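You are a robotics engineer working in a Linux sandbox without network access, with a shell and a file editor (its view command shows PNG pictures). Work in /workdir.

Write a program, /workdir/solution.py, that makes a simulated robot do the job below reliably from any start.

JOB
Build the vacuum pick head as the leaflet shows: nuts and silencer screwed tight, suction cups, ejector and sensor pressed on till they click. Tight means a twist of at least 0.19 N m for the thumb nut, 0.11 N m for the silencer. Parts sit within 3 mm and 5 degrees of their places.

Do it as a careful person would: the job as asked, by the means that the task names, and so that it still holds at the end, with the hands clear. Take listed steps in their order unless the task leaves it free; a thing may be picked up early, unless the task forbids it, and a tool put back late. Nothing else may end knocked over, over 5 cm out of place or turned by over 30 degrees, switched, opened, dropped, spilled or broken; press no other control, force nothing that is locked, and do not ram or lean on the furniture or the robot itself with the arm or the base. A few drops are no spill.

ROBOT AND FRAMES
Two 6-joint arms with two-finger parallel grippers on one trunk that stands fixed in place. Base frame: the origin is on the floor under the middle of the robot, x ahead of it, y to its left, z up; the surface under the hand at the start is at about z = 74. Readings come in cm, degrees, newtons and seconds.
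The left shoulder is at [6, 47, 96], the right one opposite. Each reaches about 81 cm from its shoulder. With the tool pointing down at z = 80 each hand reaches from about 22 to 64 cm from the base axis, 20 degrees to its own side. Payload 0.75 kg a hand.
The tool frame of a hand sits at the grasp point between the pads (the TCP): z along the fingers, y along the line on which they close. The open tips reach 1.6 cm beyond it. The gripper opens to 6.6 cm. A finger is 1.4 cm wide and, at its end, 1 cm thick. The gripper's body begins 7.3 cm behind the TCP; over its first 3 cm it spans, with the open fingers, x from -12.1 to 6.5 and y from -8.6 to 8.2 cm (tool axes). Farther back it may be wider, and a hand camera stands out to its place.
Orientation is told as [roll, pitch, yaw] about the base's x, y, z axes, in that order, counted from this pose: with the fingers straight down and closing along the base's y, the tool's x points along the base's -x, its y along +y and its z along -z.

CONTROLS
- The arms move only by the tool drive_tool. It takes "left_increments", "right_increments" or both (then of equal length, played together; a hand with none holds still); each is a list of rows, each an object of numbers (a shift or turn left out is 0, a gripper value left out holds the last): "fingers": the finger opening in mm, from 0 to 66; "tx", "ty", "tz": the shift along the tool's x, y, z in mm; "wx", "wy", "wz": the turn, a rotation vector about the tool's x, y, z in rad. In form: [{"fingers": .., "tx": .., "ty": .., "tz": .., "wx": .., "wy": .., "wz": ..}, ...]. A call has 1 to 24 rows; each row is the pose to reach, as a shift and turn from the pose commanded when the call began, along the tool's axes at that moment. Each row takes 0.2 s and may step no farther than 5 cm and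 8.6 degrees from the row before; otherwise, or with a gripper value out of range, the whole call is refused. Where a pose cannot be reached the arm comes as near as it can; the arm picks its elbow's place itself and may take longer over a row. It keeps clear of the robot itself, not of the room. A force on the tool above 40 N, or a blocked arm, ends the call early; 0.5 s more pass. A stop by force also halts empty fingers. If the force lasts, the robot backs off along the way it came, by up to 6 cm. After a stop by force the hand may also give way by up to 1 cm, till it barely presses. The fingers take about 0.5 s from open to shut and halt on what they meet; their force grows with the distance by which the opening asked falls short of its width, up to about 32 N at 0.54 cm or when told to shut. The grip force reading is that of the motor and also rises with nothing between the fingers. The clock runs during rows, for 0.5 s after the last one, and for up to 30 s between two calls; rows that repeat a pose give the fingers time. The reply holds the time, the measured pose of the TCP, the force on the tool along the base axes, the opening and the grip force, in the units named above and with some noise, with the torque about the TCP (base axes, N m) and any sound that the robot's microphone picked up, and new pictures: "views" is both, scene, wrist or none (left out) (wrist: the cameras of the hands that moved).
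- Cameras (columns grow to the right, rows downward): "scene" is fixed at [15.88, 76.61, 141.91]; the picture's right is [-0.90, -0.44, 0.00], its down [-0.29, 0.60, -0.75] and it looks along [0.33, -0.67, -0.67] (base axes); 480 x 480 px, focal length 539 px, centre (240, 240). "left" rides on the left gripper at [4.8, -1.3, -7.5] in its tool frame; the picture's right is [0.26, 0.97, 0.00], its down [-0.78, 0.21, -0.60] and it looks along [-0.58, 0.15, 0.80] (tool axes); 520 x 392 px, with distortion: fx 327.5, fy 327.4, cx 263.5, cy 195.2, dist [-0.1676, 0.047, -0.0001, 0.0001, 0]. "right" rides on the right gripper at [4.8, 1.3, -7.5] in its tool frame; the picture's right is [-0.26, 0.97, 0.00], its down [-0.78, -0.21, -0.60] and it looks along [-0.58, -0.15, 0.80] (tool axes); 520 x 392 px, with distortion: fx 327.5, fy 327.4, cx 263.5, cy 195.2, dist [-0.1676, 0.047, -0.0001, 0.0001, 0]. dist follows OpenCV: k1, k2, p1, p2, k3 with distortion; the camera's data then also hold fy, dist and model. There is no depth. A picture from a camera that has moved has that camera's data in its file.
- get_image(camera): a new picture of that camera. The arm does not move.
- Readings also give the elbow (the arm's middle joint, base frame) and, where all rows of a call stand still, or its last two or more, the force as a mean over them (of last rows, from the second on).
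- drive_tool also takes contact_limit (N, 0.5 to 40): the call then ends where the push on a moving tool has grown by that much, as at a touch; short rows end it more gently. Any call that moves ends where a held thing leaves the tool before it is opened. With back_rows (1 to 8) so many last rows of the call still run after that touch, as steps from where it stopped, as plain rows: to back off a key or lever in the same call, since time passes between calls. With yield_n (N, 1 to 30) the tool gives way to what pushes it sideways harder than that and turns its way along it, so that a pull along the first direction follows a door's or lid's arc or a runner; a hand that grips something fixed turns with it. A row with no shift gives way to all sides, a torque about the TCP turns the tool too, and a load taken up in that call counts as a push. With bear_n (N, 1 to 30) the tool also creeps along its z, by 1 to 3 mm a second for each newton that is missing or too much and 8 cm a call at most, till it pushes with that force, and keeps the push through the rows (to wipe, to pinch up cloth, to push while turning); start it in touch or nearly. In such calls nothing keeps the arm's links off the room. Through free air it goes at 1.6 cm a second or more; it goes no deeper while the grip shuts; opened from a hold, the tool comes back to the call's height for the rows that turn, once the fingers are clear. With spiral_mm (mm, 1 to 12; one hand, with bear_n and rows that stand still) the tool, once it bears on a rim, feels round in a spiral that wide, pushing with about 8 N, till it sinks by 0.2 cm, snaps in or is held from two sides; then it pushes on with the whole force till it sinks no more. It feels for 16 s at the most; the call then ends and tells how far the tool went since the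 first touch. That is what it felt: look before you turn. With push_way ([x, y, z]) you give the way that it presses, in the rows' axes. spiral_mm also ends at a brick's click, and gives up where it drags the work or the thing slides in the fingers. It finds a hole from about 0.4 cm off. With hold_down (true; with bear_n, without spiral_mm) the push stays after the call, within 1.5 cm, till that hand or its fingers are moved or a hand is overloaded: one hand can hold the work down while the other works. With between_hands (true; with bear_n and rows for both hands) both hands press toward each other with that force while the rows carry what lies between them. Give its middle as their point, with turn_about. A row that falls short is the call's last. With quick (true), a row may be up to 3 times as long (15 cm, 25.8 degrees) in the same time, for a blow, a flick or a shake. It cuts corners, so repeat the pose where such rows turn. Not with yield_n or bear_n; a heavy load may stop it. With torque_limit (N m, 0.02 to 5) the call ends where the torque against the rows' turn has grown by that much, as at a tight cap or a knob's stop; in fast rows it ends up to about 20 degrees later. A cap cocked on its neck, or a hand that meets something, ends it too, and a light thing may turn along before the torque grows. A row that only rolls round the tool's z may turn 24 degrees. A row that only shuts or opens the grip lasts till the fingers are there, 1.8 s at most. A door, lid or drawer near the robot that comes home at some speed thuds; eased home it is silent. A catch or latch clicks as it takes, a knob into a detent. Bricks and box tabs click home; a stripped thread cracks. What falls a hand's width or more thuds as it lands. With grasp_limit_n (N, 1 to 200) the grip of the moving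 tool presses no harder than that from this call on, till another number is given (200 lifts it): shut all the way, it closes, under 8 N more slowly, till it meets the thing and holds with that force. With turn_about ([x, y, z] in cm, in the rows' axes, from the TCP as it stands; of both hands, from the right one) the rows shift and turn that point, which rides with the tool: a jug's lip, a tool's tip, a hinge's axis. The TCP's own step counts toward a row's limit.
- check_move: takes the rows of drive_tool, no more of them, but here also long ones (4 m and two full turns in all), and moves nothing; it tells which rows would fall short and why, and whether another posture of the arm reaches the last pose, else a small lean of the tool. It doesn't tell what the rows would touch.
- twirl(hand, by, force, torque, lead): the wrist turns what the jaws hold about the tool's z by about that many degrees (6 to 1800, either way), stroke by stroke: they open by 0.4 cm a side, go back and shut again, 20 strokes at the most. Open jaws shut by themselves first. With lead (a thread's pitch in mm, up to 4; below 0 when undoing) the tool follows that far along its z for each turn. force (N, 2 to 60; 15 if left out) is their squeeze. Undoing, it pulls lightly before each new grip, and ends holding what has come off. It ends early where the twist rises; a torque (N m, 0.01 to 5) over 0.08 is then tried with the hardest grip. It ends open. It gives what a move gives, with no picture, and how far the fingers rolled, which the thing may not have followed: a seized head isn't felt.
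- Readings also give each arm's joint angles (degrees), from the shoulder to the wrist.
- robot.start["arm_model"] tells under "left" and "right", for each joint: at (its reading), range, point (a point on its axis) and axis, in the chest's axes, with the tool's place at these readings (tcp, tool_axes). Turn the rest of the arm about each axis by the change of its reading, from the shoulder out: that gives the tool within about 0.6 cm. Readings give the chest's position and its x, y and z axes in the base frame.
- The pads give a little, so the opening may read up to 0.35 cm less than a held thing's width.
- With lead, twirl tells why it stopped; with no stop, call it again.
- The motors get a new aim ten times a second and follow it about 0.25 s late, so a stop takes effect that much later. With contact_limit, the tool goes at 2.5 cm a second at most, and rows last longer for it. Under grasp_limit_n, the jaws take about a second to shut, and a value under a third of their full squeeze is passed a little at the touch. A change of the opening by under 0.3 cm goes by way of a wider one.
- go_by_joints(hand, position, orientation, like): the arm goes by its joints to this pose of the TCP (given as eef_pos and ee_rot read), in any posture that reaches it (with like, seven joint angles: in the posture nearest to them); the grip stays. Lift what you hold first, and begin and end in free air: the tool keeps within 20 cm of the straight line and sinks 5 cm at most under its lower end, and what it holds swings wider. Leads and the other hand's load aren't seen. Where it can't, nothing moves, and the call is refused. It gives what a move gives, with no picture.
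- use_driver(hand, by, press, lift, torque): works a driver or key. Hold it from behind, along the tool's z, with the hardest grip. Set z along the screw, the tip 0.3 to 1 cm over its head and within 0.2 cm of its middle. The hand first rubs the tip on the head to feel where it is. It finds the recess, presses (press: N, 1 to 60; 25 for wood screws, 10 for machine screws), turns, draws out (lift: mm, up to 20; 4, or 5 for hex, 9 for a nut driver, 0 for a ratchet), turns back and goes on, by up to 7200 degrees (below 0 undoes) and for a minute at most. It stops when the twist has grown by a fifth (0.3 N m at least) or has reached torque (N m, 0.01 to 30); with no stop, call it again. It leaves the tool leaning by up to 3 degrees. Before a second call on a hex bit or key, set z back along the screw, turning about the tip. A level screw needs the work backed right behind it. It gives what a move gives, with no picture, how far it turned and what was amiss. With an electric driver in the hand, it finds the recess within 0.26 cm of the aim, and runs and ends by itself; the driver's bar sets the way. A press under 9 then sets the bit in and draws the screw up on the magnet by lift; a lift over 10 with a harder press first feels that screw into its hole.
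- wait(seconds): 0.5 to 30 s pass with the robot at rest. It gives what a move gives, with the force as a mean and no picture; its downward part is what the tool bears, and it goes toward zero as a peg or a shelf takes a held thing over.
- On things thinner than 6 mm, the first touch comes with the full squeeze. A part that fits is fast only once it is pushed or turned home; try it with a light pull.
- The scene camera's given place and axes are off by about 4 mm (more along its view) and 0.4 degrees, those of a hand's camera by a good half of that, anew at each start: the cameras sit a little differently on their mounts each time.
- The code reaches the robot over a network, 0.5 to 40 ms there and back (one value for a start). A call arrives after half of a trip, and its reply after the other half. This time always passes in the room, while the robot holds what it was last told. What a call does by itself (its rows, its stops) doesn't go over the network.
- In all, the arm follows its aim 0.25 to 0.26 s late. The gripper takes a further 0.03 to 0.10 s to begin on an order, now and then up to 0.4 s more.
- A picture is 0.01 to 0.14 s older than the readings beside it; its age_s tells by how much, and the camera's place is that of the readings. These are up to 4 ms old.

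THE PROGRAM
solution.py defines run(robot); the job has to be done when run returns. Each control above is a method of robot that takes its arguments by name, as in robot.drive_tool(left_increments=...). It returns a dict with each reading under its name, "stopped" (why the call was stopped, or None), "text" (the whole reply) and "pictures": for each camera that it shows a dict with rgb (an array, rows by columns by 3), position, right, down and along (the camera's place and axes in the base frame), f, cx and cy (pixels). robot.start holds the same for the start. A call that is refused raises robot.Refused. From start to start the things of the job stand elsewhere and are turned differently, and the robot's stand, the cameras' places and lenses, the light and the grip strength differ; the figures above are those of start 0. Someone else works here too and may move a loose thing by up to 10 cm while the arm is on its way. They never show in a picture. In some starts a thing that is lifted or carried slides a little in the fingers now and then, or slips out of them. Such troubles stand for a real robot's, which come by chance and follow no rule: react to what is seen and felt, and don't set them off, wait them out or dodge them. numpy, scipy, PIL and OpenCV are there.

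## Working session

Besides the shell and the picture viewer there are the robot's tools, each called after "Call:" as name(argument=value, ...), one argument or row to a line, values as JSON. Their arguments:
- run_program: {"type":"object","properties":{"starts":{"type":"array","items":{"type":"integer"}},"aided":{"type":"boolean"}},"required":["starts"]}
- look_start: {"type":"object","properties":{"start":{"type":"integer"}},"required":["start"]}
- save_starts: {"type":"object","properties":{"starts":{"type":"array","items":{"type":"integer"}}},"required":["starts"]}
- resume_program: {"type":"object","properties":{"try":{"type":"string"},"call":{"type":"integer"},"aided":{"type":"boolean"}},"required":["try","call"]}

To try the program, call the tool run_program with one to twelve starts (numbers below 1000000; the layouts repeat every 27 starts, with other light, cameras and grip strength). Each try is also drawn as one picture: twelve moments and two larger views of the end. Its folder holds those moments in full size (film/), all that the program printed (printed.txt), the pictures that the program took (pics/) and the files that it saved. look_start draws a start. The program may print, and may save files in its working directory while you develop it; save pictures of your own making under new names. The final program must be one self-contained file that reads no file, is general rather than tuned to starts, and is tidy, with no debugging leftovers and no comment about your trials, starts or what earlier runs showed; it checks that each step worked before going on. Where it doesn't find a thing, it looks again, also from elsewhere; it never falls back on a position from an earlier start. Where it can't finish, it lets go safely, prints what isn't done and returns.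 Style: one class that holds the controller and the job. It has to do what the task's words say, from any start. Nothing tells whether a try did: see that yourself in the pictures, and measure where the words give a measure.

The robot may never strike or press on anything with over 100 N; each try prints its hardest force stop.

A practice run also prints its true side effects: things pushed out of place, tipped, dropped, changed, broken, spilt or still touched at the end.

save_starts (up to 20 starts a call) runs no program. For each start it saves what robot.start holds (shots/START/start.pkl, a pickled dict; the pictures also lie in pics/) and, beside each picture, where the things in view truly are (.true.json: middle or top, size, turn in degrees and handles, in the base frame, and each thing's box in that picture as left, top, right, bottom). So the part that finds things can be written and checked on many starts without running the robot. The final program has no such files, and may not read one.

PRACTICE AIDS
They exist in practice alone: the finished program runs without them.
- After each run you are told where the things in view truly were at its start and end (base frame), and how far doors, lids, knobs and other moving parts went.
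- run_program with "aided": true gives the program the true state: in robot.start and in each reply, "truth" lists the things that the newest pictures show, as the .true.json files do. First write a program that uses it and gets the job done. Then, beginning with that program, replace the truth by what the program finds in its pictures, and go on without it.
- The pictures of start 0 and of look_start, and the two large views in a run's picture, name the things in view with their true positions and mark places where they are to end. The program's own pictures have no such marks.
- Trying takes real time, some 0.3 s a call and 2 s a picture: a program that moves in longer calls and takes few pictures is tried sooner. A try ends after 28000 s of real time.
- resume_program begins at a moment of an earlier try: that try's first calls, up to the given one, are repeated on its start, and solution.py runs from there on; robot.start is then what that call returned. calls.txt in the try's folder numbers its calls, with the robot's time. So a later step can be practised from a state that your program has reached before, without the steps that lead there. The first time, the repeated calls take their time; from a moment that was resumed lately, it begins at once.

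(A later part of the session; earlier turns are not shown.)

View /workdir/tmp/sheetA.png

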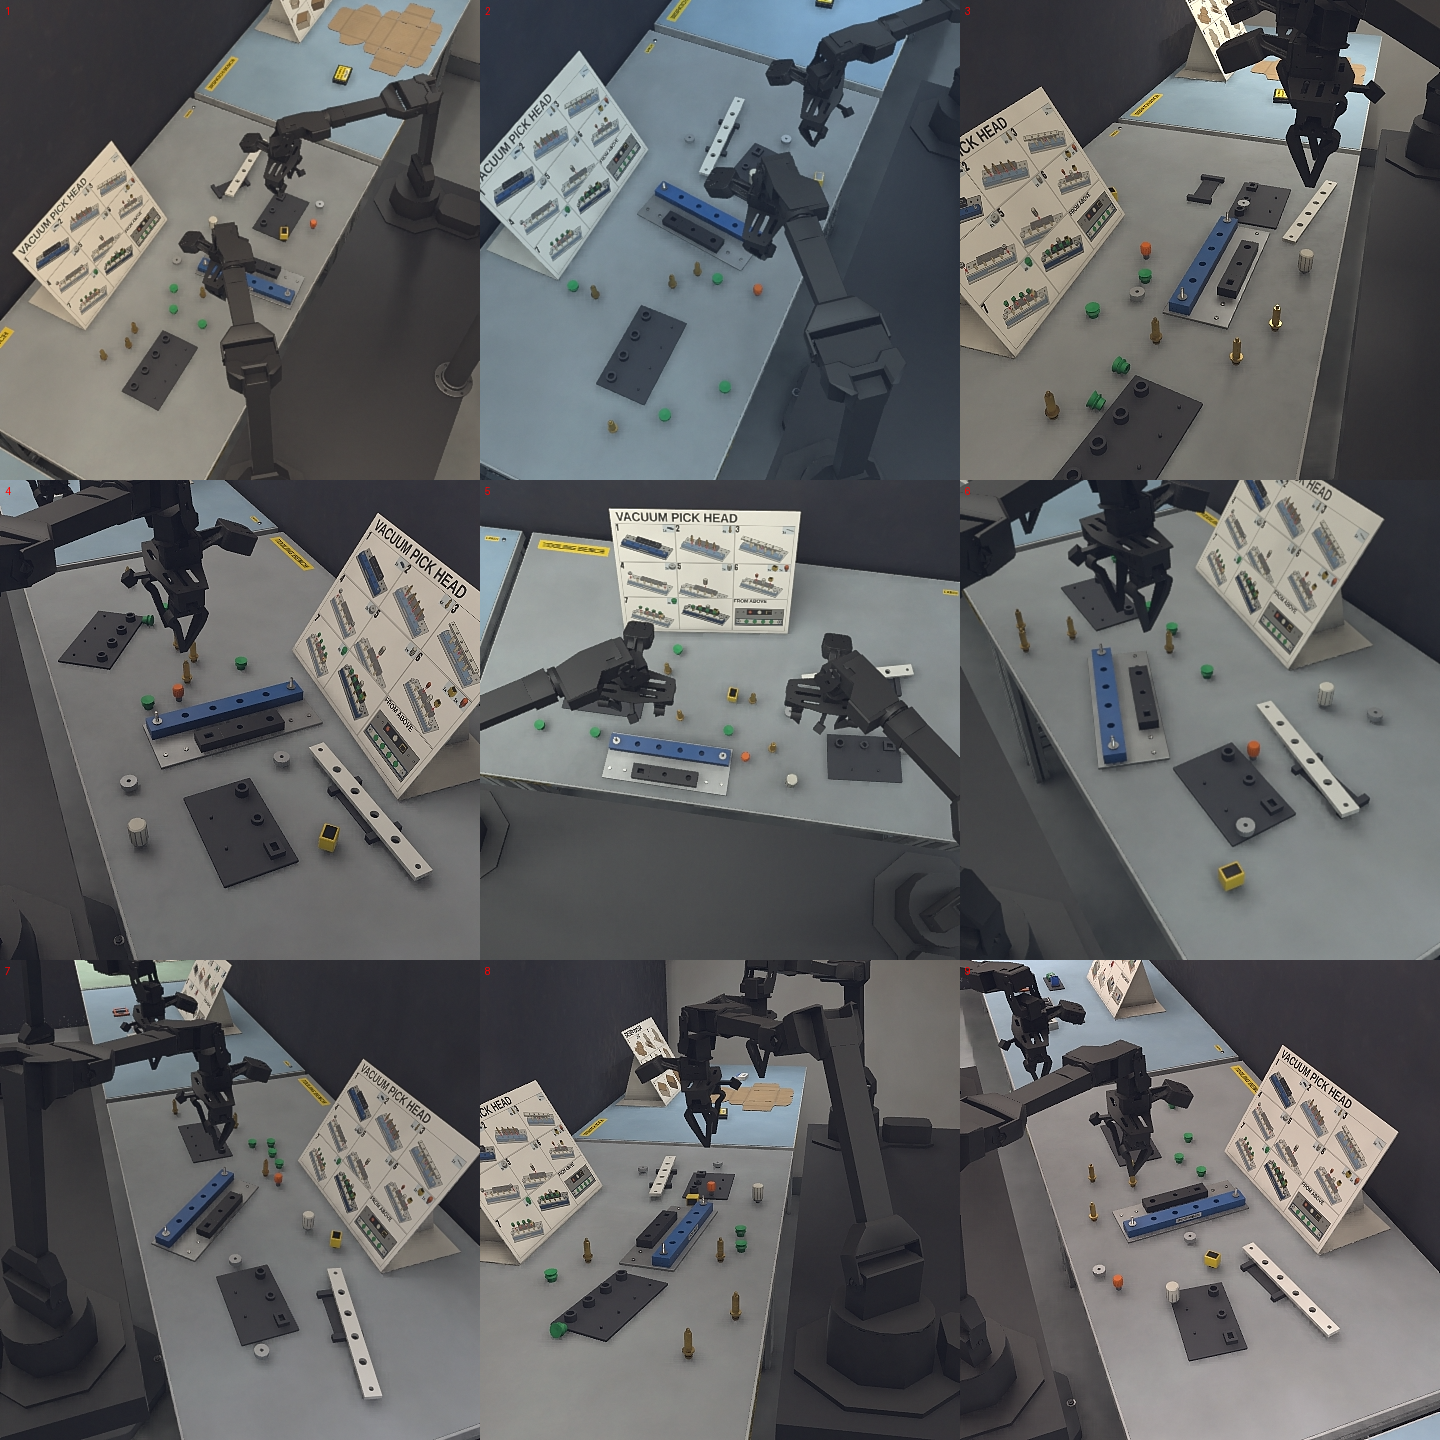

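```bash
cd /workdir; python3 - <<'E'
from PIL import Image, ImageDraw
import os,json,pickle
def sheet(ids,name):
    W=Image.new('RGB',(480*3,480*3))
    for i,s in enumerate(ids):
        im=Image.open(f'shots/{s}/pics/000_scene.png').convert('RGB'); ImageDraw.Draw(im).text((5,5),str(s),fill='red')
        W.paste(im,((i%3)*480,(i//3)*480))
    W.save(name)
sheet(range(10,19),'tmp/sheetB.png')
sheet(range(19,28),'tmp/sheetC.png')
norm={'brass stem':76.6,'suction cup':74.9,'thumb nut':74.7,'silencer':76.2,'ejector cartridge':75.6,'vacuum sensor':75.6}
for s in range(30):
    d={}
    for c in ['scene','left','right']:
        for t in json.load(open(f'/workdir/shots/{s}/pics/000_{c}.true.json'))['things']:
            d[(t['name'],tuple(t['centre']))]=t
    out=[]
    for k,t in sorted(d.items()):
        if t['name'] in('pick head body','retaining strip'): out.append(f"{t['name'][-5:]} {t['centre']} y{t['yaw']} t{t['tilt']}")
        elif t['name'] in norm and (t['tilt']!=0 or abs(t['centre'][2]-norm[t['name']])>.05): out.append(f"[{t['name']} {t['centre']} t{t['tilt']}]")
    print(s,len([k for k in d if k[0] in norm]),' '.join(out))
E
```

```text
0 13  body [42.7, 2.8, 76.4] y79.0 t0 strip [52.6, -34.7, 75.6] y-99.0 t0
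1 13  body [38.5, -9.0, 76.4] y-176.0 t0 strip [58.0, -44.2, 75.4] y-85.0 t5 [vacuum sensor [35.8, -25.1, 76.2] t0]
2 13  body [53.0, -2.2, 76.4] y-9.0 t0 strip [59.3, -29.1, 75.6] y-86.0 t0 [silencer [46.2, -18.2, 76.8] t0]
3 13  body [41.8, -7.2, 76.4] y88.0 t0 strip [29.2, -33.2, 74.4] y-101.0 t0 [suction cup [48.9, 20.5, 75.1] t88] [suction cup [49.5, 27.3, 75.0] t71] [thumb nut [43.3, -28.6, 75.3] t0]
4 12  body [48.3, -10.6, 76.4] y180.0 t0 strip [58.9, -36.0, 75.6] y-87.0 t0 [suction cup [44.0, 26.6, 75.1] t88]
5 13  body [30.1, 8.7, 76.4] y90.0 t0 strip [58.4, -33.5, 75.6] y104.0 t0 [thumb nut [41.0, -45.2, 75.0] t43]
6 12  body [40.3, -6.0, 76.4] y-110.0 t0 strip [58.5, -32.1, 75.5] y-100.0 t5 [thumb nut [42.8, -39.4, 75.3] t0]
7 13  body [38.6, -14.0, 76.4] y-136.0 t0 strip [54.6, -53.3, 75.6] y77.0 t0
8 13 [ejector cartridge [39.3, -26.0, 76.2] t0]  body [43.8, -3.4, 76.4] y-98.0 t0 strip [53.3, -35.6, 75.6] y-85.0 t0 [suction cup [53.7, 34.3, 75.0] t71] [vacuum sensor [42.9, -21.6, 75.1] t90]
9 13  body [53.5, -9.0, 76.4] y3.0 t0 strip [64.7, -40.0, 75.6] y-79.0 t0 [silencer [42.7, -34.9, 76.8] t0]
10 12  body [45.5, 2.1, 76.4] y-91.0 t0 strip [56.4, -32.5, 75.5] y82.0 t5 [thumb nut [40.2, -19.4, 75.3] t0]
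11 13  body [37.9, -7.0, 76.4] y-91.0 t0 strip [28.3, -38.9, 74.4] y-82.0 t0 [suction cup [50.6, 33.6, 75.5] t0]
12 13  body [43.6, -10.0, 76.4] y176.0 t0 strip [62.8, -41.9, 75.0] y-97.0 t29 [silencer [46.1, -43.9, 76.8] t0]
13 13  body [48.7, -7.8, 76.4] y-91.0 t0 strip [61.9, -41.9, 75.4] y71.0 t5
14 13 [brass stem [44.4, 37.7, 77.2] t0] [brass stem [49.8, 34.8, 77.3] t0]  body [41.4, 7.9, 76.4] y-90.0 t0 strip [73.8, -24.4, 74.4] y79.0 t0 [suction cup [46.6, 48.9, 75.1] t88] [thumb nut [34.7, -18.8, 75.3] t0]
15 12 [brass stem [41.8, 43.7, 77.2] t0] [brass stem [48.0, 39.4, 77.2] t0]  body [46.2, 19.2, 76.4] y-2.0 t0 strip [53.6, -11.3, 75.2] y-97.0 t3 [suction cup [54.3, 44.4, 75.1] t88]
16 13 [brass stem [41.6, 31.0, 77.2] t0]  body [41.6, -3.0, 76.4] y-90.0 t0 strip [55.1, -37.6, 75.6] y-96.0 t0 [thumb nut [38.0, -42.7, 75.3] t0]
17 13 [brass stem [40.0, 22.8, 77.2] t0] [ejector cartridge [26.3, -40.3, 76.2] t0]  body [39.7, -3.7, 76.4] y-90.0 t0 strip [58.3, -42.2, 74.4] y47.0 t0 [vacuum sensor [37.2, -31.2, 75.4] t90]
18 13  body [45.8, -2.5, 76.4] y-3.0 t0 strip [62.7, -41.3, 75.6] y-90.0 t0 [thumb nut [38.5, -35.5, 75.3] t0]
19 13  body [44.7, -13.9, 76.4] y-87.0 t0 strip [61.1, -27.9, 75.0] y-117.0 t3 [thumb nut [52.0, -50.1, 74.8] t3]
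20 13 [brass stem [60.4, 31.1, 74.8] t97]  body [47.4, -6.3, 76.4] y95.0 t0 strip [32.9, -19.4, 74.4] y-84.0 t0 [silencer [42.0, -26.5, 76.8] t0] [thumb nut [42.7, -40.2, 75.3] t0]
21 13  body [36.8, -11.3, 76.4] y-97.0 t0 strip [62.0, -46.6, 75.0] y-119.0 t26 [suction cup [46.6, 35.0, 75.1] t88] [thumb nut [44.3, -29.9, 75.3] t0]
22 13  body [39.3, 5.5, 76.4] y9.0 t0 strip [55.2, -45.3, 75.5] y75.0 t5
23 12 [brass stem [46.3, 30.8, 77.2] t0]  body [42.1, 1.7, 76.4] y-137.0 t0 strip [65.5, -30.5, 75.2] y26.0 t6 [vacuum sensor [42.5, -28.7, 76.2] t0]
24 13  body [36.4, 7.7, 76.4] y-87.0 t0 strip [55.5, -25.1, 75.6] y-92.0 t0 [suction cup [48.2, 27.3, 75.5] t0]
25 13 [brass stem [43.0, 36.9, 77.2] t0]  body [40.8, 7.3, 76.4] y4.0 t0 strip [53.9, -41.6, 75.6] y80.0 t0 [thumb nut [39.9, -24.4, 75.3] t0]
26 13  body [57.6, 8.6, 76.4] y-92.0 t0 strip [61.2, -28.9, 75.6] y66.0 t0
27 13  body [42.7, 2.8, 76.4] y79.0 t0 strip [52.6, -34.7, 75.6] y-99.0 t0
28 13  body [38.5, -9.0, 76.4] y-176.0 t0 strip [58.0, -44.2, 75.4] y-85.0 t5 [vacuum sensor [35.8, -25.1, 76.2] t0]
29 13  body [53.0, -2.2, 76.4] y-9.0 t0 strip [59.3, -29.1, 75.6] y-86.0 t0 [silencer [46.2, -18.2, 76.8] t0]
```

View /workdir/tmp/sheetB.png

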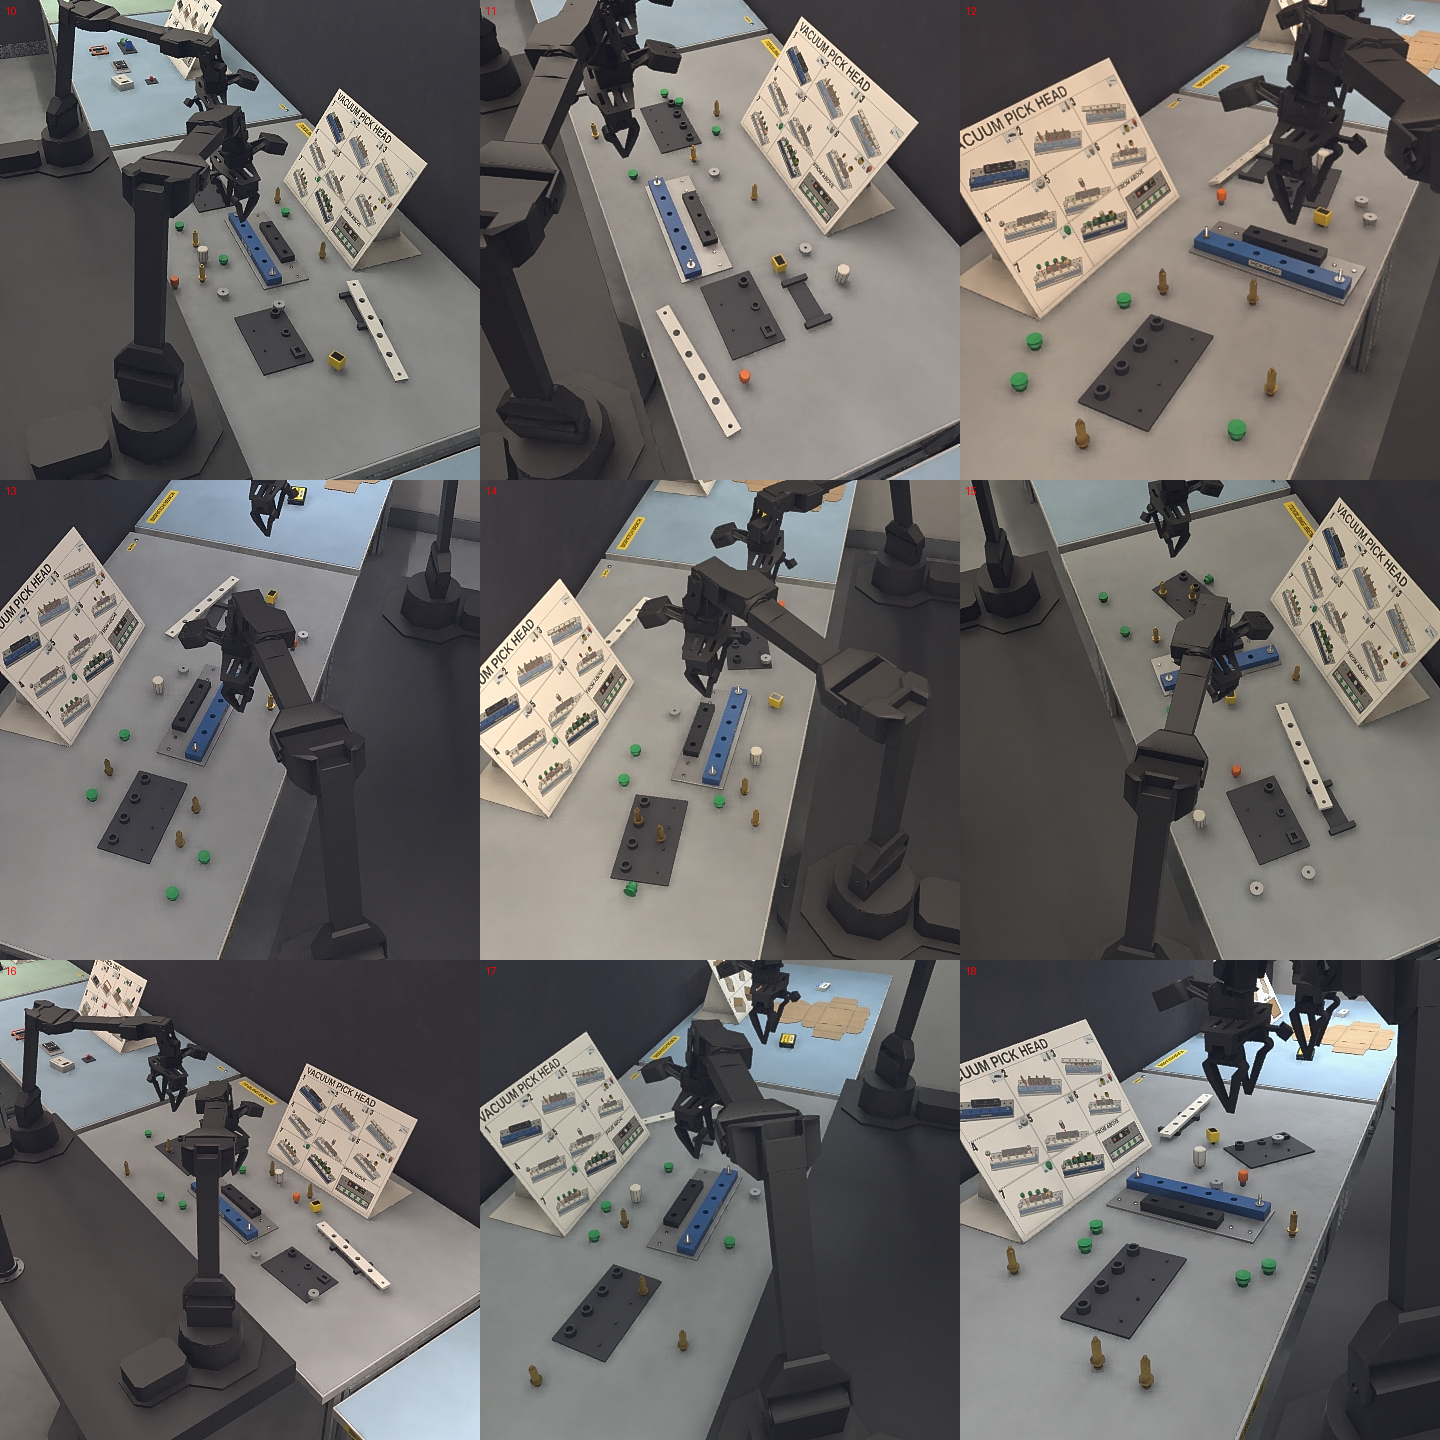

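View /workdir/tmp/sheetC.png

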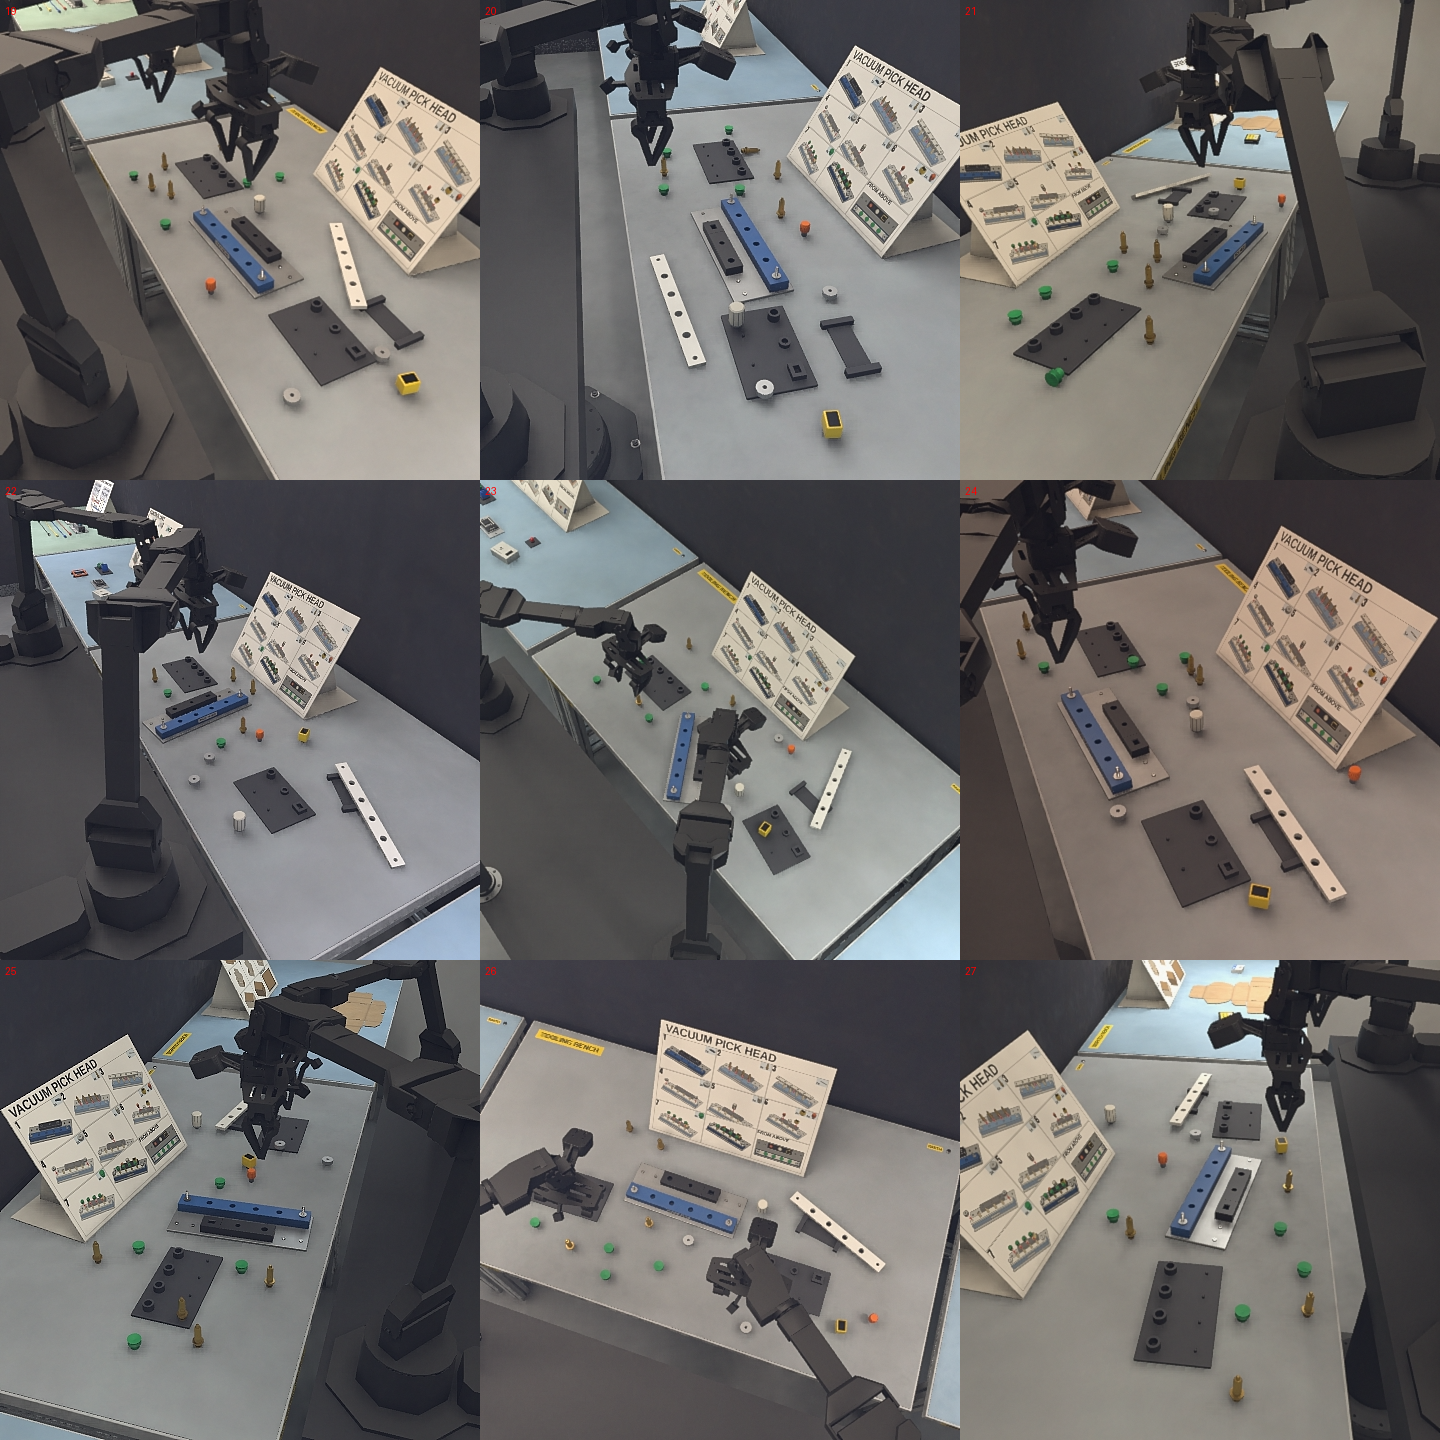

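```bash
cd /workdir; cat > geo.py <<'E'
import numpy as np, cv2
from scipy.spatial.transform import Rotation as Rot
R0=np.diag([-1.,1,-1])
def rv(v): return Rot.from_rotvec(np.asarray(v,float)).as_matrix()
def rvec(R): return Rot.from_matrix(R).as_rotvec()
def Rz(d): return rv([0,0,np.radians(d)])
def Ry(d): return rv([0,np.radians(d),0])
def Rx(d): return rv([np.radians(d),0,0])
def rpy2R(r): return Rot.from_euler('xyz',r,degrees=True).as_matrix()@R0
def R2rpy(R): return Rot.from_matrix(R@R0).as_euler('xyz',degrees=True)
def T(R=None,p=None):
    M=np.eye(4)
    if R is not None: M[:3,:3]=R
    if p is not None: M[:3,3]=p
    return M
def inv(M): return T(M[:3,:3].T,-M[:3,:3].T@M[:3,3])
def ap(M,P): return np.asarray(P,float)@M[:3,:3].T+M[:3,3]
def unit(v): v=np.asarray(v,float); return v/np.linalg.norm(v,axis=-1,keepdims=True)
def ortho(R):
    U,_,V=np.linalg.svd(R); return U@V
def camT(p): return T(ortho(np.array([p['right'],p['down'],p['along']]).T),p['position'])
def proj(p,Pc):
    Pc=np.asarray(Pc,float); x=Pc[...,0]/Pc[...,2]; y=Pc[...,1]/Pc[...,2]
    d=p.get('dist')
    if d is not None:
        r2=x*x+y*y; k=1+d[0]*r2+d[1]*r2*r2+d[4]*r2**3
        x,y=x*k+2*d[2]*x*y+d[3]*(r2+2*x*x), y*k+d[2]*(r2+2*y*y)+2*d[3]*x*y
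    return np.stack([p['f']*x+p['cx'],p.get('fy',p['f'])*y+p['cy']],-1)
def rays(p,uv):
    uv=np.asarray(uv,float); xd=(uv[...,0]-p['cx'])/p['f']; yd=(uv[...,1]-p['cy'])/p.get('fy',p['f'])
    x,y=xd.copy(),yd.copy(); d=p.get('dist')
    if d is not None:
        for _ in range(15):
            r2=x*x+y*y; k=1+d[0]*r2+d[1]*r2*r2
            x,y=(xd-2*d[2]*x*y-d[3]*(r2+2*x*x))/k,(yd-d[2]*(r2+2*y*y)-2*d[3]*x*y)/k
    return np.stack([x,y,np.ones_like(x)],-1)
def onplane(p,C,uv,z):
    r=rays(p,uv)@C[:3,:3].T
    return C[:3,3]+r*((z-C[2,3])/r[...,2])[...,None]
SH={'left':np.array([6,47,96.]),'right':np.array([6,-47,96.])}
E
python3 - <<'E'
import pickle,json
from geo import *
s=pickle.load(open('shots/0/start.pkl','rb')); p=s['pictures']['scene']; C=camT(p)
print(onplane(p,C,np.array([[212,855],[630,510],[0,742]])/3,74))
for st in range(27):
    d={}
    for c in ['scene','left','right']:
        for t in json.load(open(f'/workdir/shots/{st}/pics/000_{c}.true.json'))['things']:
            d[(t['name'],tuple(t['centre']))]=t
    out=[]
    for k,t in sorted(d.items()):
        c=np.array(t['centre'][:2]); dl,dr=[np.linalg.norm(c-SH[h][:2]) for h in SH]
        if t['name']=='pick head body':
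            a=np.radians(t['yaw']); u=np.array([np.cos(a),np.sin(a)]); v=np.array([-u[1],u[0]])
            pts=[c+u*x-v*3 for x in(-12,-7.5,-2.5,2.5,7.5,12)]+[c+u*x+v*2.5 for x in(-5.5,0,5.5)]
            print(st,'L',[int(np.linalg.norm(q-SH['left'][:2])) for q in pts],'R',[int(np.linalg.norm(q-SH['right'][:2])) for q in pts],end=' ')
        elif 'stand' not in t['name'] and min(dl,dr)>59: out.append(f"{t['name'].split()[-1]}:{dl:.0f}/{dr:.0f}")
    print(*out)
E
```

```text
[[70.63960177 31.75109255 74.        ]
 [65.77749933 -9.64408772 74.        ]
 [88.74315901 29.91914867 74.        ]]
0 L [67, 64, 61, 58, 55, 53, 59, 55, 52] R [52, 56, 61, 65, 69, 74, 55, 60, 65] stem:59/82 cartridge:72/64 silencer:95/69 cup:65/81
1 L [68, 65, 63, 60, 58, 57, 69, 67, 64] R [60, 57, 53, 50, 47, 45, 52, 48, 44] stem:60/65 cup:64/71 nut:73/69
2 L [61, 64, 67, 71, 75, 79, 62, 66, 71] R [55, 58, 61, 64, 67, 70, 63, 66, 70] stem:64/93 cup:69/97 nut:94/65
3 L [76, 72, 68, 64, 60, 57, 68, 63, 59] R [47, 50, 53, 57, 61, 64, 47, 51, 56] cartridge:73/65 cup:67/67 cup:64/78 nut:63/70 sensor:96/70
4 L [77, 73, 70, 67, 64, 62, 76, 73, 70] R [67, 63, 59, 56, 52, 49, 58, 54, 50] cup:66/72
5 L [57, 53, 48, 44, 41, 37, 48, 43, 39] R [51, 55, 59, 64, 68, 72, 54, 59, 64] cup:64/79 sensor:66/61
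6 L [54, 56, 59, 62, 65, 68, 62, 65, 68] R [64, 59, 54, 50, 45, 41, 59, 54, 49] stem:65/70 silencer:95/68 cup:74/65 cup:64/76 cup:59/83 nut:104/71
7 L [63, 64, 65, 67, 68, 70, 70, 71, 73] R [58, 54, 49, 44, 39, 34, 51, 46, 40] stem:71/66 cartridge:76/65 cup:63/77 cup:73/71 cup:70/75 cup:68/79
8 L [52, 55, 59, 62, 66, 70, 61, 64, 68] R [66, 62, 58, 53, 49, 46, 63, 59, 54] stem:63/77 cup:63/86
9 L [69, 71, 74, 77, 80, 83, 68, 71, 75] R [49, 53, 57, 61, 65, 69, 58, 62, 66] strip:105/59 cup:66/78 cup:72/75 cup:66/87 cup:62/101
10 L [49, 52, 55, 59, 63, 67, 57, 61, 65] R [71, 67, 63, 59, 55, 51, 68, 64, 60] stem:74/65 cup:61/78
11 L [51, 54, 59, 63, 67, 71, 59, 64, 68] R [59, 55, 51, 47, 43, 40, 57, 52, 48] stem:72/65 nut:60/68
12 L [74, 70, 67, 64, 61, 59, 73, 70, 67] R [63, 60, 56, 53, 50, 48, 54, 50, 47] stem:65/74 cartridge:88/59 cup:65/81 cup:60/99 cup:65/95
13 L [58, 61, 65, 69, 73, 77, 66, 71, 75] R [64, 61, 57, 54, 50, 47, 63, 59, 56] stem:64/83 silencer:79/66 cup:62/89 cup:71/77 nut:84/60
14 L [42, 45, 48, 52, 56, 60, 50, 54, 58] R [74, 70, 65, 61, 57, 53, 71, 66, 62] strip:98/71 nut:63/68
15 L [41, 44, 48, 52, 56, 60, 42, 47, 52] R [69, 71, 73, 76, 78, 81, 77, 79, 82] stem:68/78 strip:75/60
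16 L [50, 53, 57, 61, 66, 70, 58, 62, 67] R [64, 60, 56, 52, 48, 45, 62, 58, 54] stem:70/74 stem:82/67 cartridge:78/63 silencer:72/71 cup:61/74 sensor:84/61
17 L [49, 52, 57, 61, 65, 69, 57, 62, 66] R [63, 59, 55, 51, 47, 43, 60, 56, 52] stem:61/71 silencer:68/66 cup:61/78 cup:69/73
18 L [58, 61, 64, 67, 70, 74, 58, 61, 65] R [50, 52, 55, 59, 62, 65, 58, 61, 65] stem:61/93 cup:59/81 cup:63/77
19 L [60, 64, 68, 72, 77, 81, 68, 73, 78] R [56, 53, 50, 47, 44, 41, 56, 52, 49] silencer:70/65 cup:64/75 cup:72/81
20 L [79, 75, 71, 67, 63, 59, 70, 66, 61] R [53, 56, 58, 61, 65, 68, 52, 56, 59] stem:69/72 stem:64/86 cartridge:76/70 nut:88/59
21 L [54, 58, 62, 66, 70, 74, 63, 67, 71] R [56, 52, 47, 43, 39, 35, 53, 48, 44] stem:66/60 stem:72/65 cup:66/70 cup:64/84 cup:60/90
22 L [51, 52, 54, 57, 59, 62, 48, 51, 54] R [52, 55, 58, 61, 65, 68, 60, 64, 67] stem:65/75 sensor:84/59
23 L [55, 54, 54, 55, 56, 57, 60, 60, 61] R [72, 68, 63, 58, 53, 49, 65, 60, 54] stem:69/80 stem:62/102 cartridge:85/67 strip:98/62 cup:62/85 nut:82/70
24 L [38, 41, 45, 50, 54, 58, 46, 51, 55] R [71, 67, 63, 58, 54, 50, 68, 63, 59] stem:59/85 stem:61/82 cartridge:94/70 silencer:64/68 nut:61/75
25 L [49, 51, 53, 56, 59, 62, 47, 50, 54] R [55, 57, 60, 63, 67, 70, 63, 66, 69] stem:61/94 silencer:95/60 cup:67/60
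26 L [55, 57, 60, 63, 66, 69, 63, 66, 69] R [83, 79, 75, 72, 68, 65, 81, 77, 73] stem:69/92 stem:68/101 silencer:79/66 nut:60/66
```

```bash
cd /workdir; python3 - <<'E'
import pickle,json
from geo import *
for st in (0,1,5,9,28):
    s=pickle.load(open(f'shots/{st}/start.pkl','rb'))
    for h in ('left','right'):
        m=s['arm_model'][h]; P=np.array(m['point']); 
        M=T(rpy2R(s[h+'_ee_rot']),s[h+'_eef_pos']); C=camT(s['pictures'][h]); X=inv(M)@C
        print(st,h,P[1],np.linalg.norm(P[3]-P[1]).round(2),np.linalg.norm(P[5]-P[3]).round(2),np.linalg.norm(m['tcp']-P[5]).round(2),X[:3,3].round(2),X[:3,:3].T.round(3).tolist(),s['pictures'][h]['f'],s['pictures'][h]['cx'],s['pictures'][h]['dist'][:2])
E
cat > exp.py <<'E'
import pickle, time, sys
sys.path.insert(0,'/workdir')
from geo import *
class X:
    def __init__(s,robot):
        s.r=robot; s.last=robot.start; s.log=[('start',None,robot.start)]
        s.cam={h:inv(s.pose(h))@camT(robot.start['pictures'][h]) for h in SH}
        s.cmd={h:s.pose(h) for h in SH}
    def pose(s,h): return T(rpy2R(s.last[h+'_ee_rot']),s.last[h+'_eef_pos'])
    def call(s,name,show=True,**k):
        t=time.time()
        try: o=getattr(s.r,name)(**k)
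        except s.r.Refused as e:
            print(name,'REFUSED',e); return None
        if 'left_eef_pos' in o or 'right_eef_pos' in o: s.last={**s.last,**o}
        s.log.append((name,k,o))
        if show: print(len(s.log)-1,name,'%.1fs'%(time.time()-t),o['text'] if show=='all' else [o.get('clock'),o.get('stopped')])
        return o
    def go(s,h,M,show=True,**k):
        o=s.call('go_by_joints',show,hand=h,position=M[:3,3].tolist(),orientation=R2rpy(M[:3,:3]).tolist(),**k)
        if o: s.cmd[h]=M.copy()
        return o
    def rows(s,h,M,step=2.,rot=6.,fingers=None,hold=0):
        D=inv(s.cmd[h])@M; w=rvec(D[:3,:3]); t=D[:3,3]
        n=max(1,int(np.ceil(max(np.linalg.norm(t)/step,np.degrees(np.linalg.norm(w))/rot))))
        out=[]
        for i in list(range(1,n+1))+[n]*hold:
            a=i/n; r=dict(zip(('tx','ty','tz','wx','wy','wz'),[*map(float,t*a*10),*map(float,w*a)]))
            if fingers is not None: r['fingers']=fingers
            out.append(r)
        return out
    def mv(s,h,M,step=2.,rot=6.,fingers=None,hold=0,show=True,**k):
        o=s.call('drive_tool',show,**{h+'_increments':s.rows(h,M,step,rot,fingers,hold)},**k)
        if o: s.cmd[h]=M.copy()
        return o
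    def look(s,h,eye,at,up=(0,0,1),flip=True):
        z=unit(np.subtract(at,eye)); y=unit(np.array(up,float)-z*np.dot(up,z)); x=np.cross(y,z)
        return T(np.array([x,y,z]).T,eye)@inv(s.cam[h])
    def pic(s,c): return s.call('get_image',camera=c)
    def save(s): pickle.dump(s.log,open('log.pkl','wb'))
def tool(p,yaw=0,tilt=0): return T(Rz(yaw)@Ry(-tilt)@R0,p)
E
cat > solution.py <<'E'
import sys,os
sys.path.insert(0,'/workdir')
print(os.getcwd(),os.listdir('.'))
from exp import *
def run(robot):
    x=X(robot); print(dir(robot))
    x.go('right',tool([28,-38,100],0),show='all')
    x.mv('left',x.cmd['left'],fingers=0,hold=3,show='all')
    n=unit([-0.87,0.1,0.5])
    for c in ([76,20,92],[75,5,92],[72,20,84],[71,5,84]):
        c=np.array(c,float)
        x.go('left',x.look('left',c+n*21+[0,0,0],c+[2,0,4]),show='all')
        x.call('get_image','all',camera='left')
    x.pic('scene')
    x.save()
E
```

```text
0 left [ 6. 47.  0.] 30.58 30.01 19.98 [ 4.81 -1.29 -7.56] [[0.256, 0.967, 0.001], [-0.776, 0.206, -0.597], [-0.577, 0.152, 0.802]] 327.5 263.5 [-0.1676  0.047 ]
0 right [  6. -47.   0.] 30.59 30.0 19.97 [ 4.72  1.36 -7.52] [[-0.256, 0.967, 0.0], [-0.775, -0.205, -0.597], [-0.577, -0.153, 0.802]] 327.5 263.5 [-0.1676  0.047 ]
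1 left [ 6. 47.  0.] 30.58 30.0 19.97 [ 4.74 -1.29 -7.54] [[0.256, 0.967, 0.0], [-0.775, 0.205, -0.597], [-0.578, 0.153, 0.802]] 327.5 263.5 [-0.1676  0.047 ]
1 right [  6. -47.   0.] 30.58 30.0 19.98 [ 4.89  1.28 -7.52] [[-0.256, 0.967, -0.0], [-0.776, -0.206, -0.597], [-0.577, -0.152, 0.802]] 327.5 263.5 [-0.1676  0.047 ]
5 left [ 6. 47.  0.] 30.58 30.0 19.98 [ 4.8  -1.21 -7.56] [[0.257, 0.967, 0.001], [-0.775, 0.206, -0.597], [-0.578, 0.153, 0.802]] 327.5 263.5 [-0.1676  0.047 ]
5 right [  6. -47.   0.] 30.58 30.0 19.97 [ 4.7   1.22 -7.5 ] [[-0.256, 0.967, -0.0], [-0.775, -0.206, -0.597], [-0.577, -0.153, 0.802]] 327.5 263.5 [-0.1676  0.047 ]
9 left [ 6. 47.  0.] 30.59 30.0 19.97 [ 4.79 -1.31 -7.56] [[0.256, 0.967, -0.001], [-0.776, 0.205, -0.597], [-0.577, 0.153, 0.802]] 327.5 263.5 [-0.1676  0.047 ]
9 right [  6. -47.   0.] 30.58 30.0 19.97 [ 4.81  1.35 -7.53] [[-0.255, 0.967, -0.002], [-0.776, -0.206, -0.597], [-0.578, -0.151, 0.802]] 327.5 263.5 [-0.1676  0.047 ]
28 left [ 6. 47.  0.] 30.58 30.0 19.97 [ 4.77 -1.3  -7.54] [[0.258, 0.966, 0.001], [-0.776, 0.208, -0.595], [-0.575, 0.152, 0.804]] 327.5 263.5 [-0.1676  0.047 ]
28 right [  6. -47.   0.] 30.59 30.01 19.97 [ 4.86  1.34 -7.53] [[-0.254, 0.967, 0.002], [-0.778, -0.203, -0.595], [-0.575, -0.153, 0.804]] 327.5 263.5 [-0.1676  0.047 ]
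```

Call:
run_program(
  starts=[0],
  aided=true,
)

```text
start 0: the program ran to its end; ended at 8 s after 11 calls; force stops 0; side effects: none; picture: runs/003_start0/film.png
truly, at the start (base frame, cm): pick head body middle [42.7, 2.8, 76.4], turned 79.0 degrees; brass stem middle [36.3, 45.8, 76.6], turned 57.0 degrees; brass stem middle [26.5, 30.7, 76.6], turned -69.0 degrees; brass stem middle [56.9, 16.7, 76.6], turned -136.0 degrees; brass stem middle [29.0, -0.1, 76.6], turned -88.0 degrees; retaining strip middle [52.6, -34.7, 75.6], turned -99.0 degrees; thumb nut middle [49.7, -18.2, 74.7], turned -1.0 degrees; thumb nut middle [29.1, -34.9, 74.7], turned 150.0 degrees; silencer middle [70.4, -22.2, 76.2], turned -45.0 degrees; ejector cartridge middle [55.1, -5.9, 75.6], turned -42.0 degrees; vacuum sensor middle [30.4, -14.1, 75.6], turned 101.0 degrees; suction cup middle [61.2, 12.4, 74.9], turned 105.0 degrees; suction cup middle [26.7, 22.1, 74.9], turned 22.0 degrees; suction cup middle [30.6, 12.4, 74.9], turned 92.0 degrees; suction cup middle [36.3, 32.4, 74.9], turned 152.0 degrees; fitting stand middle [40.5, -27.0, 75.0], turned -90.0 degrees
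truly, at the end (base frame, cm): pick head body middle [42.7, 2.8, 76.4], turned 79.0 degrees; brass stem middle [36.3, 45.8, 76.6], turned 57.0 degrees; brass stem middle [26.5, 30.7, 76.6], turned -69.0 degrees; brass stem middle [56.9, 16.7, 76.6], turned -136.0 degrees; brass stem middle [29.0, -0.1, 76.6], turned -88.0 degrees; retaining strip middle [52.6, -34.7, 75.6], turned -99.0 degrees; thumb nut middle [49.7, -18.2, 74.7], turned -1.0 degrees; thumb nut middle [29.1, -34.9, 74.7], turned 150.0 degrees; silencer middle [70.4, -22.2, 76.2], turned -45.0 degrees; ejector cartridge middle [55.1, -5.9, 75.6], turned -42.0 degrees; vacuum sensor middle [30.4, -14.1, 75.6], turned 101.0 degrees; suction cup middle [61.2, 12.4, 74.9], turned 105.0 degrees; suction cup middle [26.7, 22.1, 74.9], turned 22.0 degrees; suction cup middle [30.6, 12.4, 74.9], turned 92.0 degrees; suction cup middle [36.3, 32.4, 74.9], turned 152.0 degrees; pick head leaflet middle [77.9, 11.1, 87.3], turned -96.0 degrees
]
right_elbow: [1.65, -49.17, 126.09]
left joints allow a turn about the tool's z of: [220.0, -120.0]
chest position: [0.01, -0.01, 96.0]
chest axes: [[1.0, 0.0, 0.0], [0.0, 1.0, 0.0], [0.0, 0.0, 1.0]]
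3 go_by_joints 1.4s clock: 4.9
left_eef_pos: [65.84, 21.2, 98.01]
left_ee_rot: [10.3, -32.8, -23.7]
left_contact_force: [-13.7, 6.3, -2.1]
left_ft_torque: [0.02, 0.17, 0.04]
left_finger_gap: 0.0
left_finger_force: 25.2
left_joint angles: [27.0, 42.4, 0.0, 46.8, -14.0, 59.4, 10.0]
left_elbow: [28.12, 35.89, 114.11]
right_eef_pos: [28.0, -37.95, 99.5]
right_ee_rot: [-0.6, 1.1, 0.0]
right_contact_force: [4.2, 2.2, 1.2]
right_ft_torque: [-0.1, 0.13, -0.01]
right_finger_gap: 6.6
right_finger_force: 0.0
right_joint angles: [22.4, -20.6, 0.0, 123.5, -0.2, 78.4, 22.4]
right_elbow: [1.65, -49.17, 126.09]
chest position: [0.01, -0.01, 96.0]
chest axes: [[1.0, 0.0, 0.0], [0.0, 1.0, 0.0], [0.0, 0.0, 1.0]]
4 get_image 1.3s taken
go_by_joints REFUSED it found no way there; nothing moved
5 get_image 1.2s taken
6 go_by_joints 1.5s clock: 6.2
left_eef_pos: [62.09, 21.49, 88.06]
left_ee_rot: [10.8, -31.1, -23.7]
left_contact_force: [11.3, -6.3, -0.9]
left_ft_torque: [0.09, 0.11, 0.04]
left_finger_gap: 0.0
left_finger_force: 24.7
left_joint angles: [28.7, 39.3, 0.0, 71.3, -20.5, 41.1, 20.1]
left_elbow: [26.6, 35.49, 115.53]
right_eef_pos: [27.98, -37.96, 99.49]
right_ee_rot: [-0.6, 1.1, 0.0]
right_contact_force: [3.3, 1.5, 2.0]
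right_ft_torque: [-0.07, 0.13, -0.01]
right_finger_gap: 6.6
right_finger_force: 0.1
right_joint angles: [22.4, -20.7, 0.0, 123.5, -0.2, 78.4, 22.4]
right_elbow: [1.65, -49.17, 126.09]
chest position: [0.01, -0.01, 96.0]
chest axes: [[1.0, 0.0, 0.0], [0.0, 1.0, 0.0], [0.0, 0.0, 1.0]]
7 get_image 1.8s taken
8 go_by_joints 2.1s clock: 7.8
left_eef_pos: [61.16, 6.4, 89.99]
left_ee_rot: [11.0, -33.0, -24.4]
left_contact_force: [-11.7, 11.1, -0.8]
left_ft_torque: [-0.14, -0.04, -0.08]
left_finger_gap: 0.0
left_finger_force: 25.3
left_joint angles: [42.1, 61.0, 0.0, 26.8, -22.2, 65.2, 25.4]
left_elbow: [27.51, 27.44, 105.2]
right_eef_pos: [27.97, -37.97, 99.48]
right_ee_rot: [-0.6, 1.1, 0.0]
right_contact_force: [3.9, 2.4, 0.6]
right_ft_torque: [-0.07, 0.07, -0.02]
right_finger_gap: 6.6
right_finger_force: 0.0
right_joint angles: [22.4, -20.7, 0.0, 123.6, -0.2, 78.4, 22.4]
right_elbow: [1.33, -48.85, 126.19]
chest position: [0.01, -0.01, 96.0]
chest axes: [[1.0, 0.0, 0.0], [0.0, 1.0, 0.0], [0.0, 0.0, 1.0]]
9 get_image 1.4s taken
10 get_image 1.1s [None, None]
```

```bash
cd /workdir; ls runs/003_start0 runs/003_start0/pics runs/003_start0/film; head -12 runs/003_start0/printed.txt; cat runs/003_start0/calls.txt | cut -c1-200; grep -n "joints allow" runs/003_start0/printed.txt; python3 -c "
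from PIL import Image
import glob
f=sorted(glob.glob('runs/003_start0/pics/*left.png'))
print(f)
W=Image.new('RGB',(1560,1176*1))
ims=[Image.open(x).rotate(180) for x in f]
ims[-1].resize((1560,1176),Image.LANCZOS).save('tmp/a.png')
ims[-3].resize((1560,1176),Image.LANCZOS).save('tmp/b.png')
"
```

```text
runs/003_start0:
calls.txt
film
film.png
log.pkl
pics
printed.txt
solution.py

runs/003_start0/film:
00_0s.png
01_0s.png
02_6s.png
03_6s.png
04_6s.png
05_6s.png
06_8s.png
07_8s.png
08_8s.png
09_8s.png
10_8s.png
11_8s.png

runs/003_start0/pics:
000_left.json
000_left.png
000_right.json
000_right.png
000_scene.json
000_scene.png
004_left.json
004_left.png
006_left.json
006_left.png
009_left.json
009_left.png
011_left.json
011_left.png
012_scene.json
012_scene.png
/workdir/runs/003_start0 ['.link', 'solution.py', 'printed.txt']
['Refused', '__class__', '__delattr__', '__dict__', '__dir__', '__doc__', '__eq__', '__firstlineno__', '__format__', '__ge__', '__getattr__', '__getattribute__', '__getstate__', '__gt__', '__hash__', '__init__', '__init_subclass__', '__le__', '__lt__', '__module__', '__ne__', '__new__', '__reduce__', '__reduce_ex__', '__repr__', '__setattr__', '__sizeof__', '__static_attributes__', '__str__', '__subclasshook__', '__weakref__', '_answer', '_n', 'start']
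1 go_by_joints 1.5s clock: 1.8
left_eef_pos: [32.71, 13.67, 105.24]
left_ee_rot: [0.7, 0.3, -0.1]
left_contact_force: [-0.9, 1.7, -0.5]
left_ft_torque: [-0.12, -0.04, -0.03]
left_finger_gap: 6.6
left_finger_force: 0.1
left_joint angles: [51.4, 14.0, 0.0, 73.1, -0.2, 93.7, 51.2]
left_elbow: [14.0, 36.73, 123.72]
right_eef_pos: [28.1, -37.91, 99.56]
1 1.8 s go_by_joints
2 3.5 s drive_tool
3 4.9 s go_by_joints
4 4.9 s get_image
5 4.9 s get_image
6 6.2 s go_by_joints
7 6.2 s get_image
8 7.8 s go_by_joints
9 7.8 s get_image
10 7.8 s get_image
41:left joints allow a turn about the tool's z of: [220.0, -120.0]
['runs/003_start0/pics/000_left.png', 'runs/003_start0/pics/004_left.png', 'runs/003_start0/pics/006_left.png', 'runs/003_start0/pics/009_left.png', 'runs/003_start0/pics/011_left.png']
```

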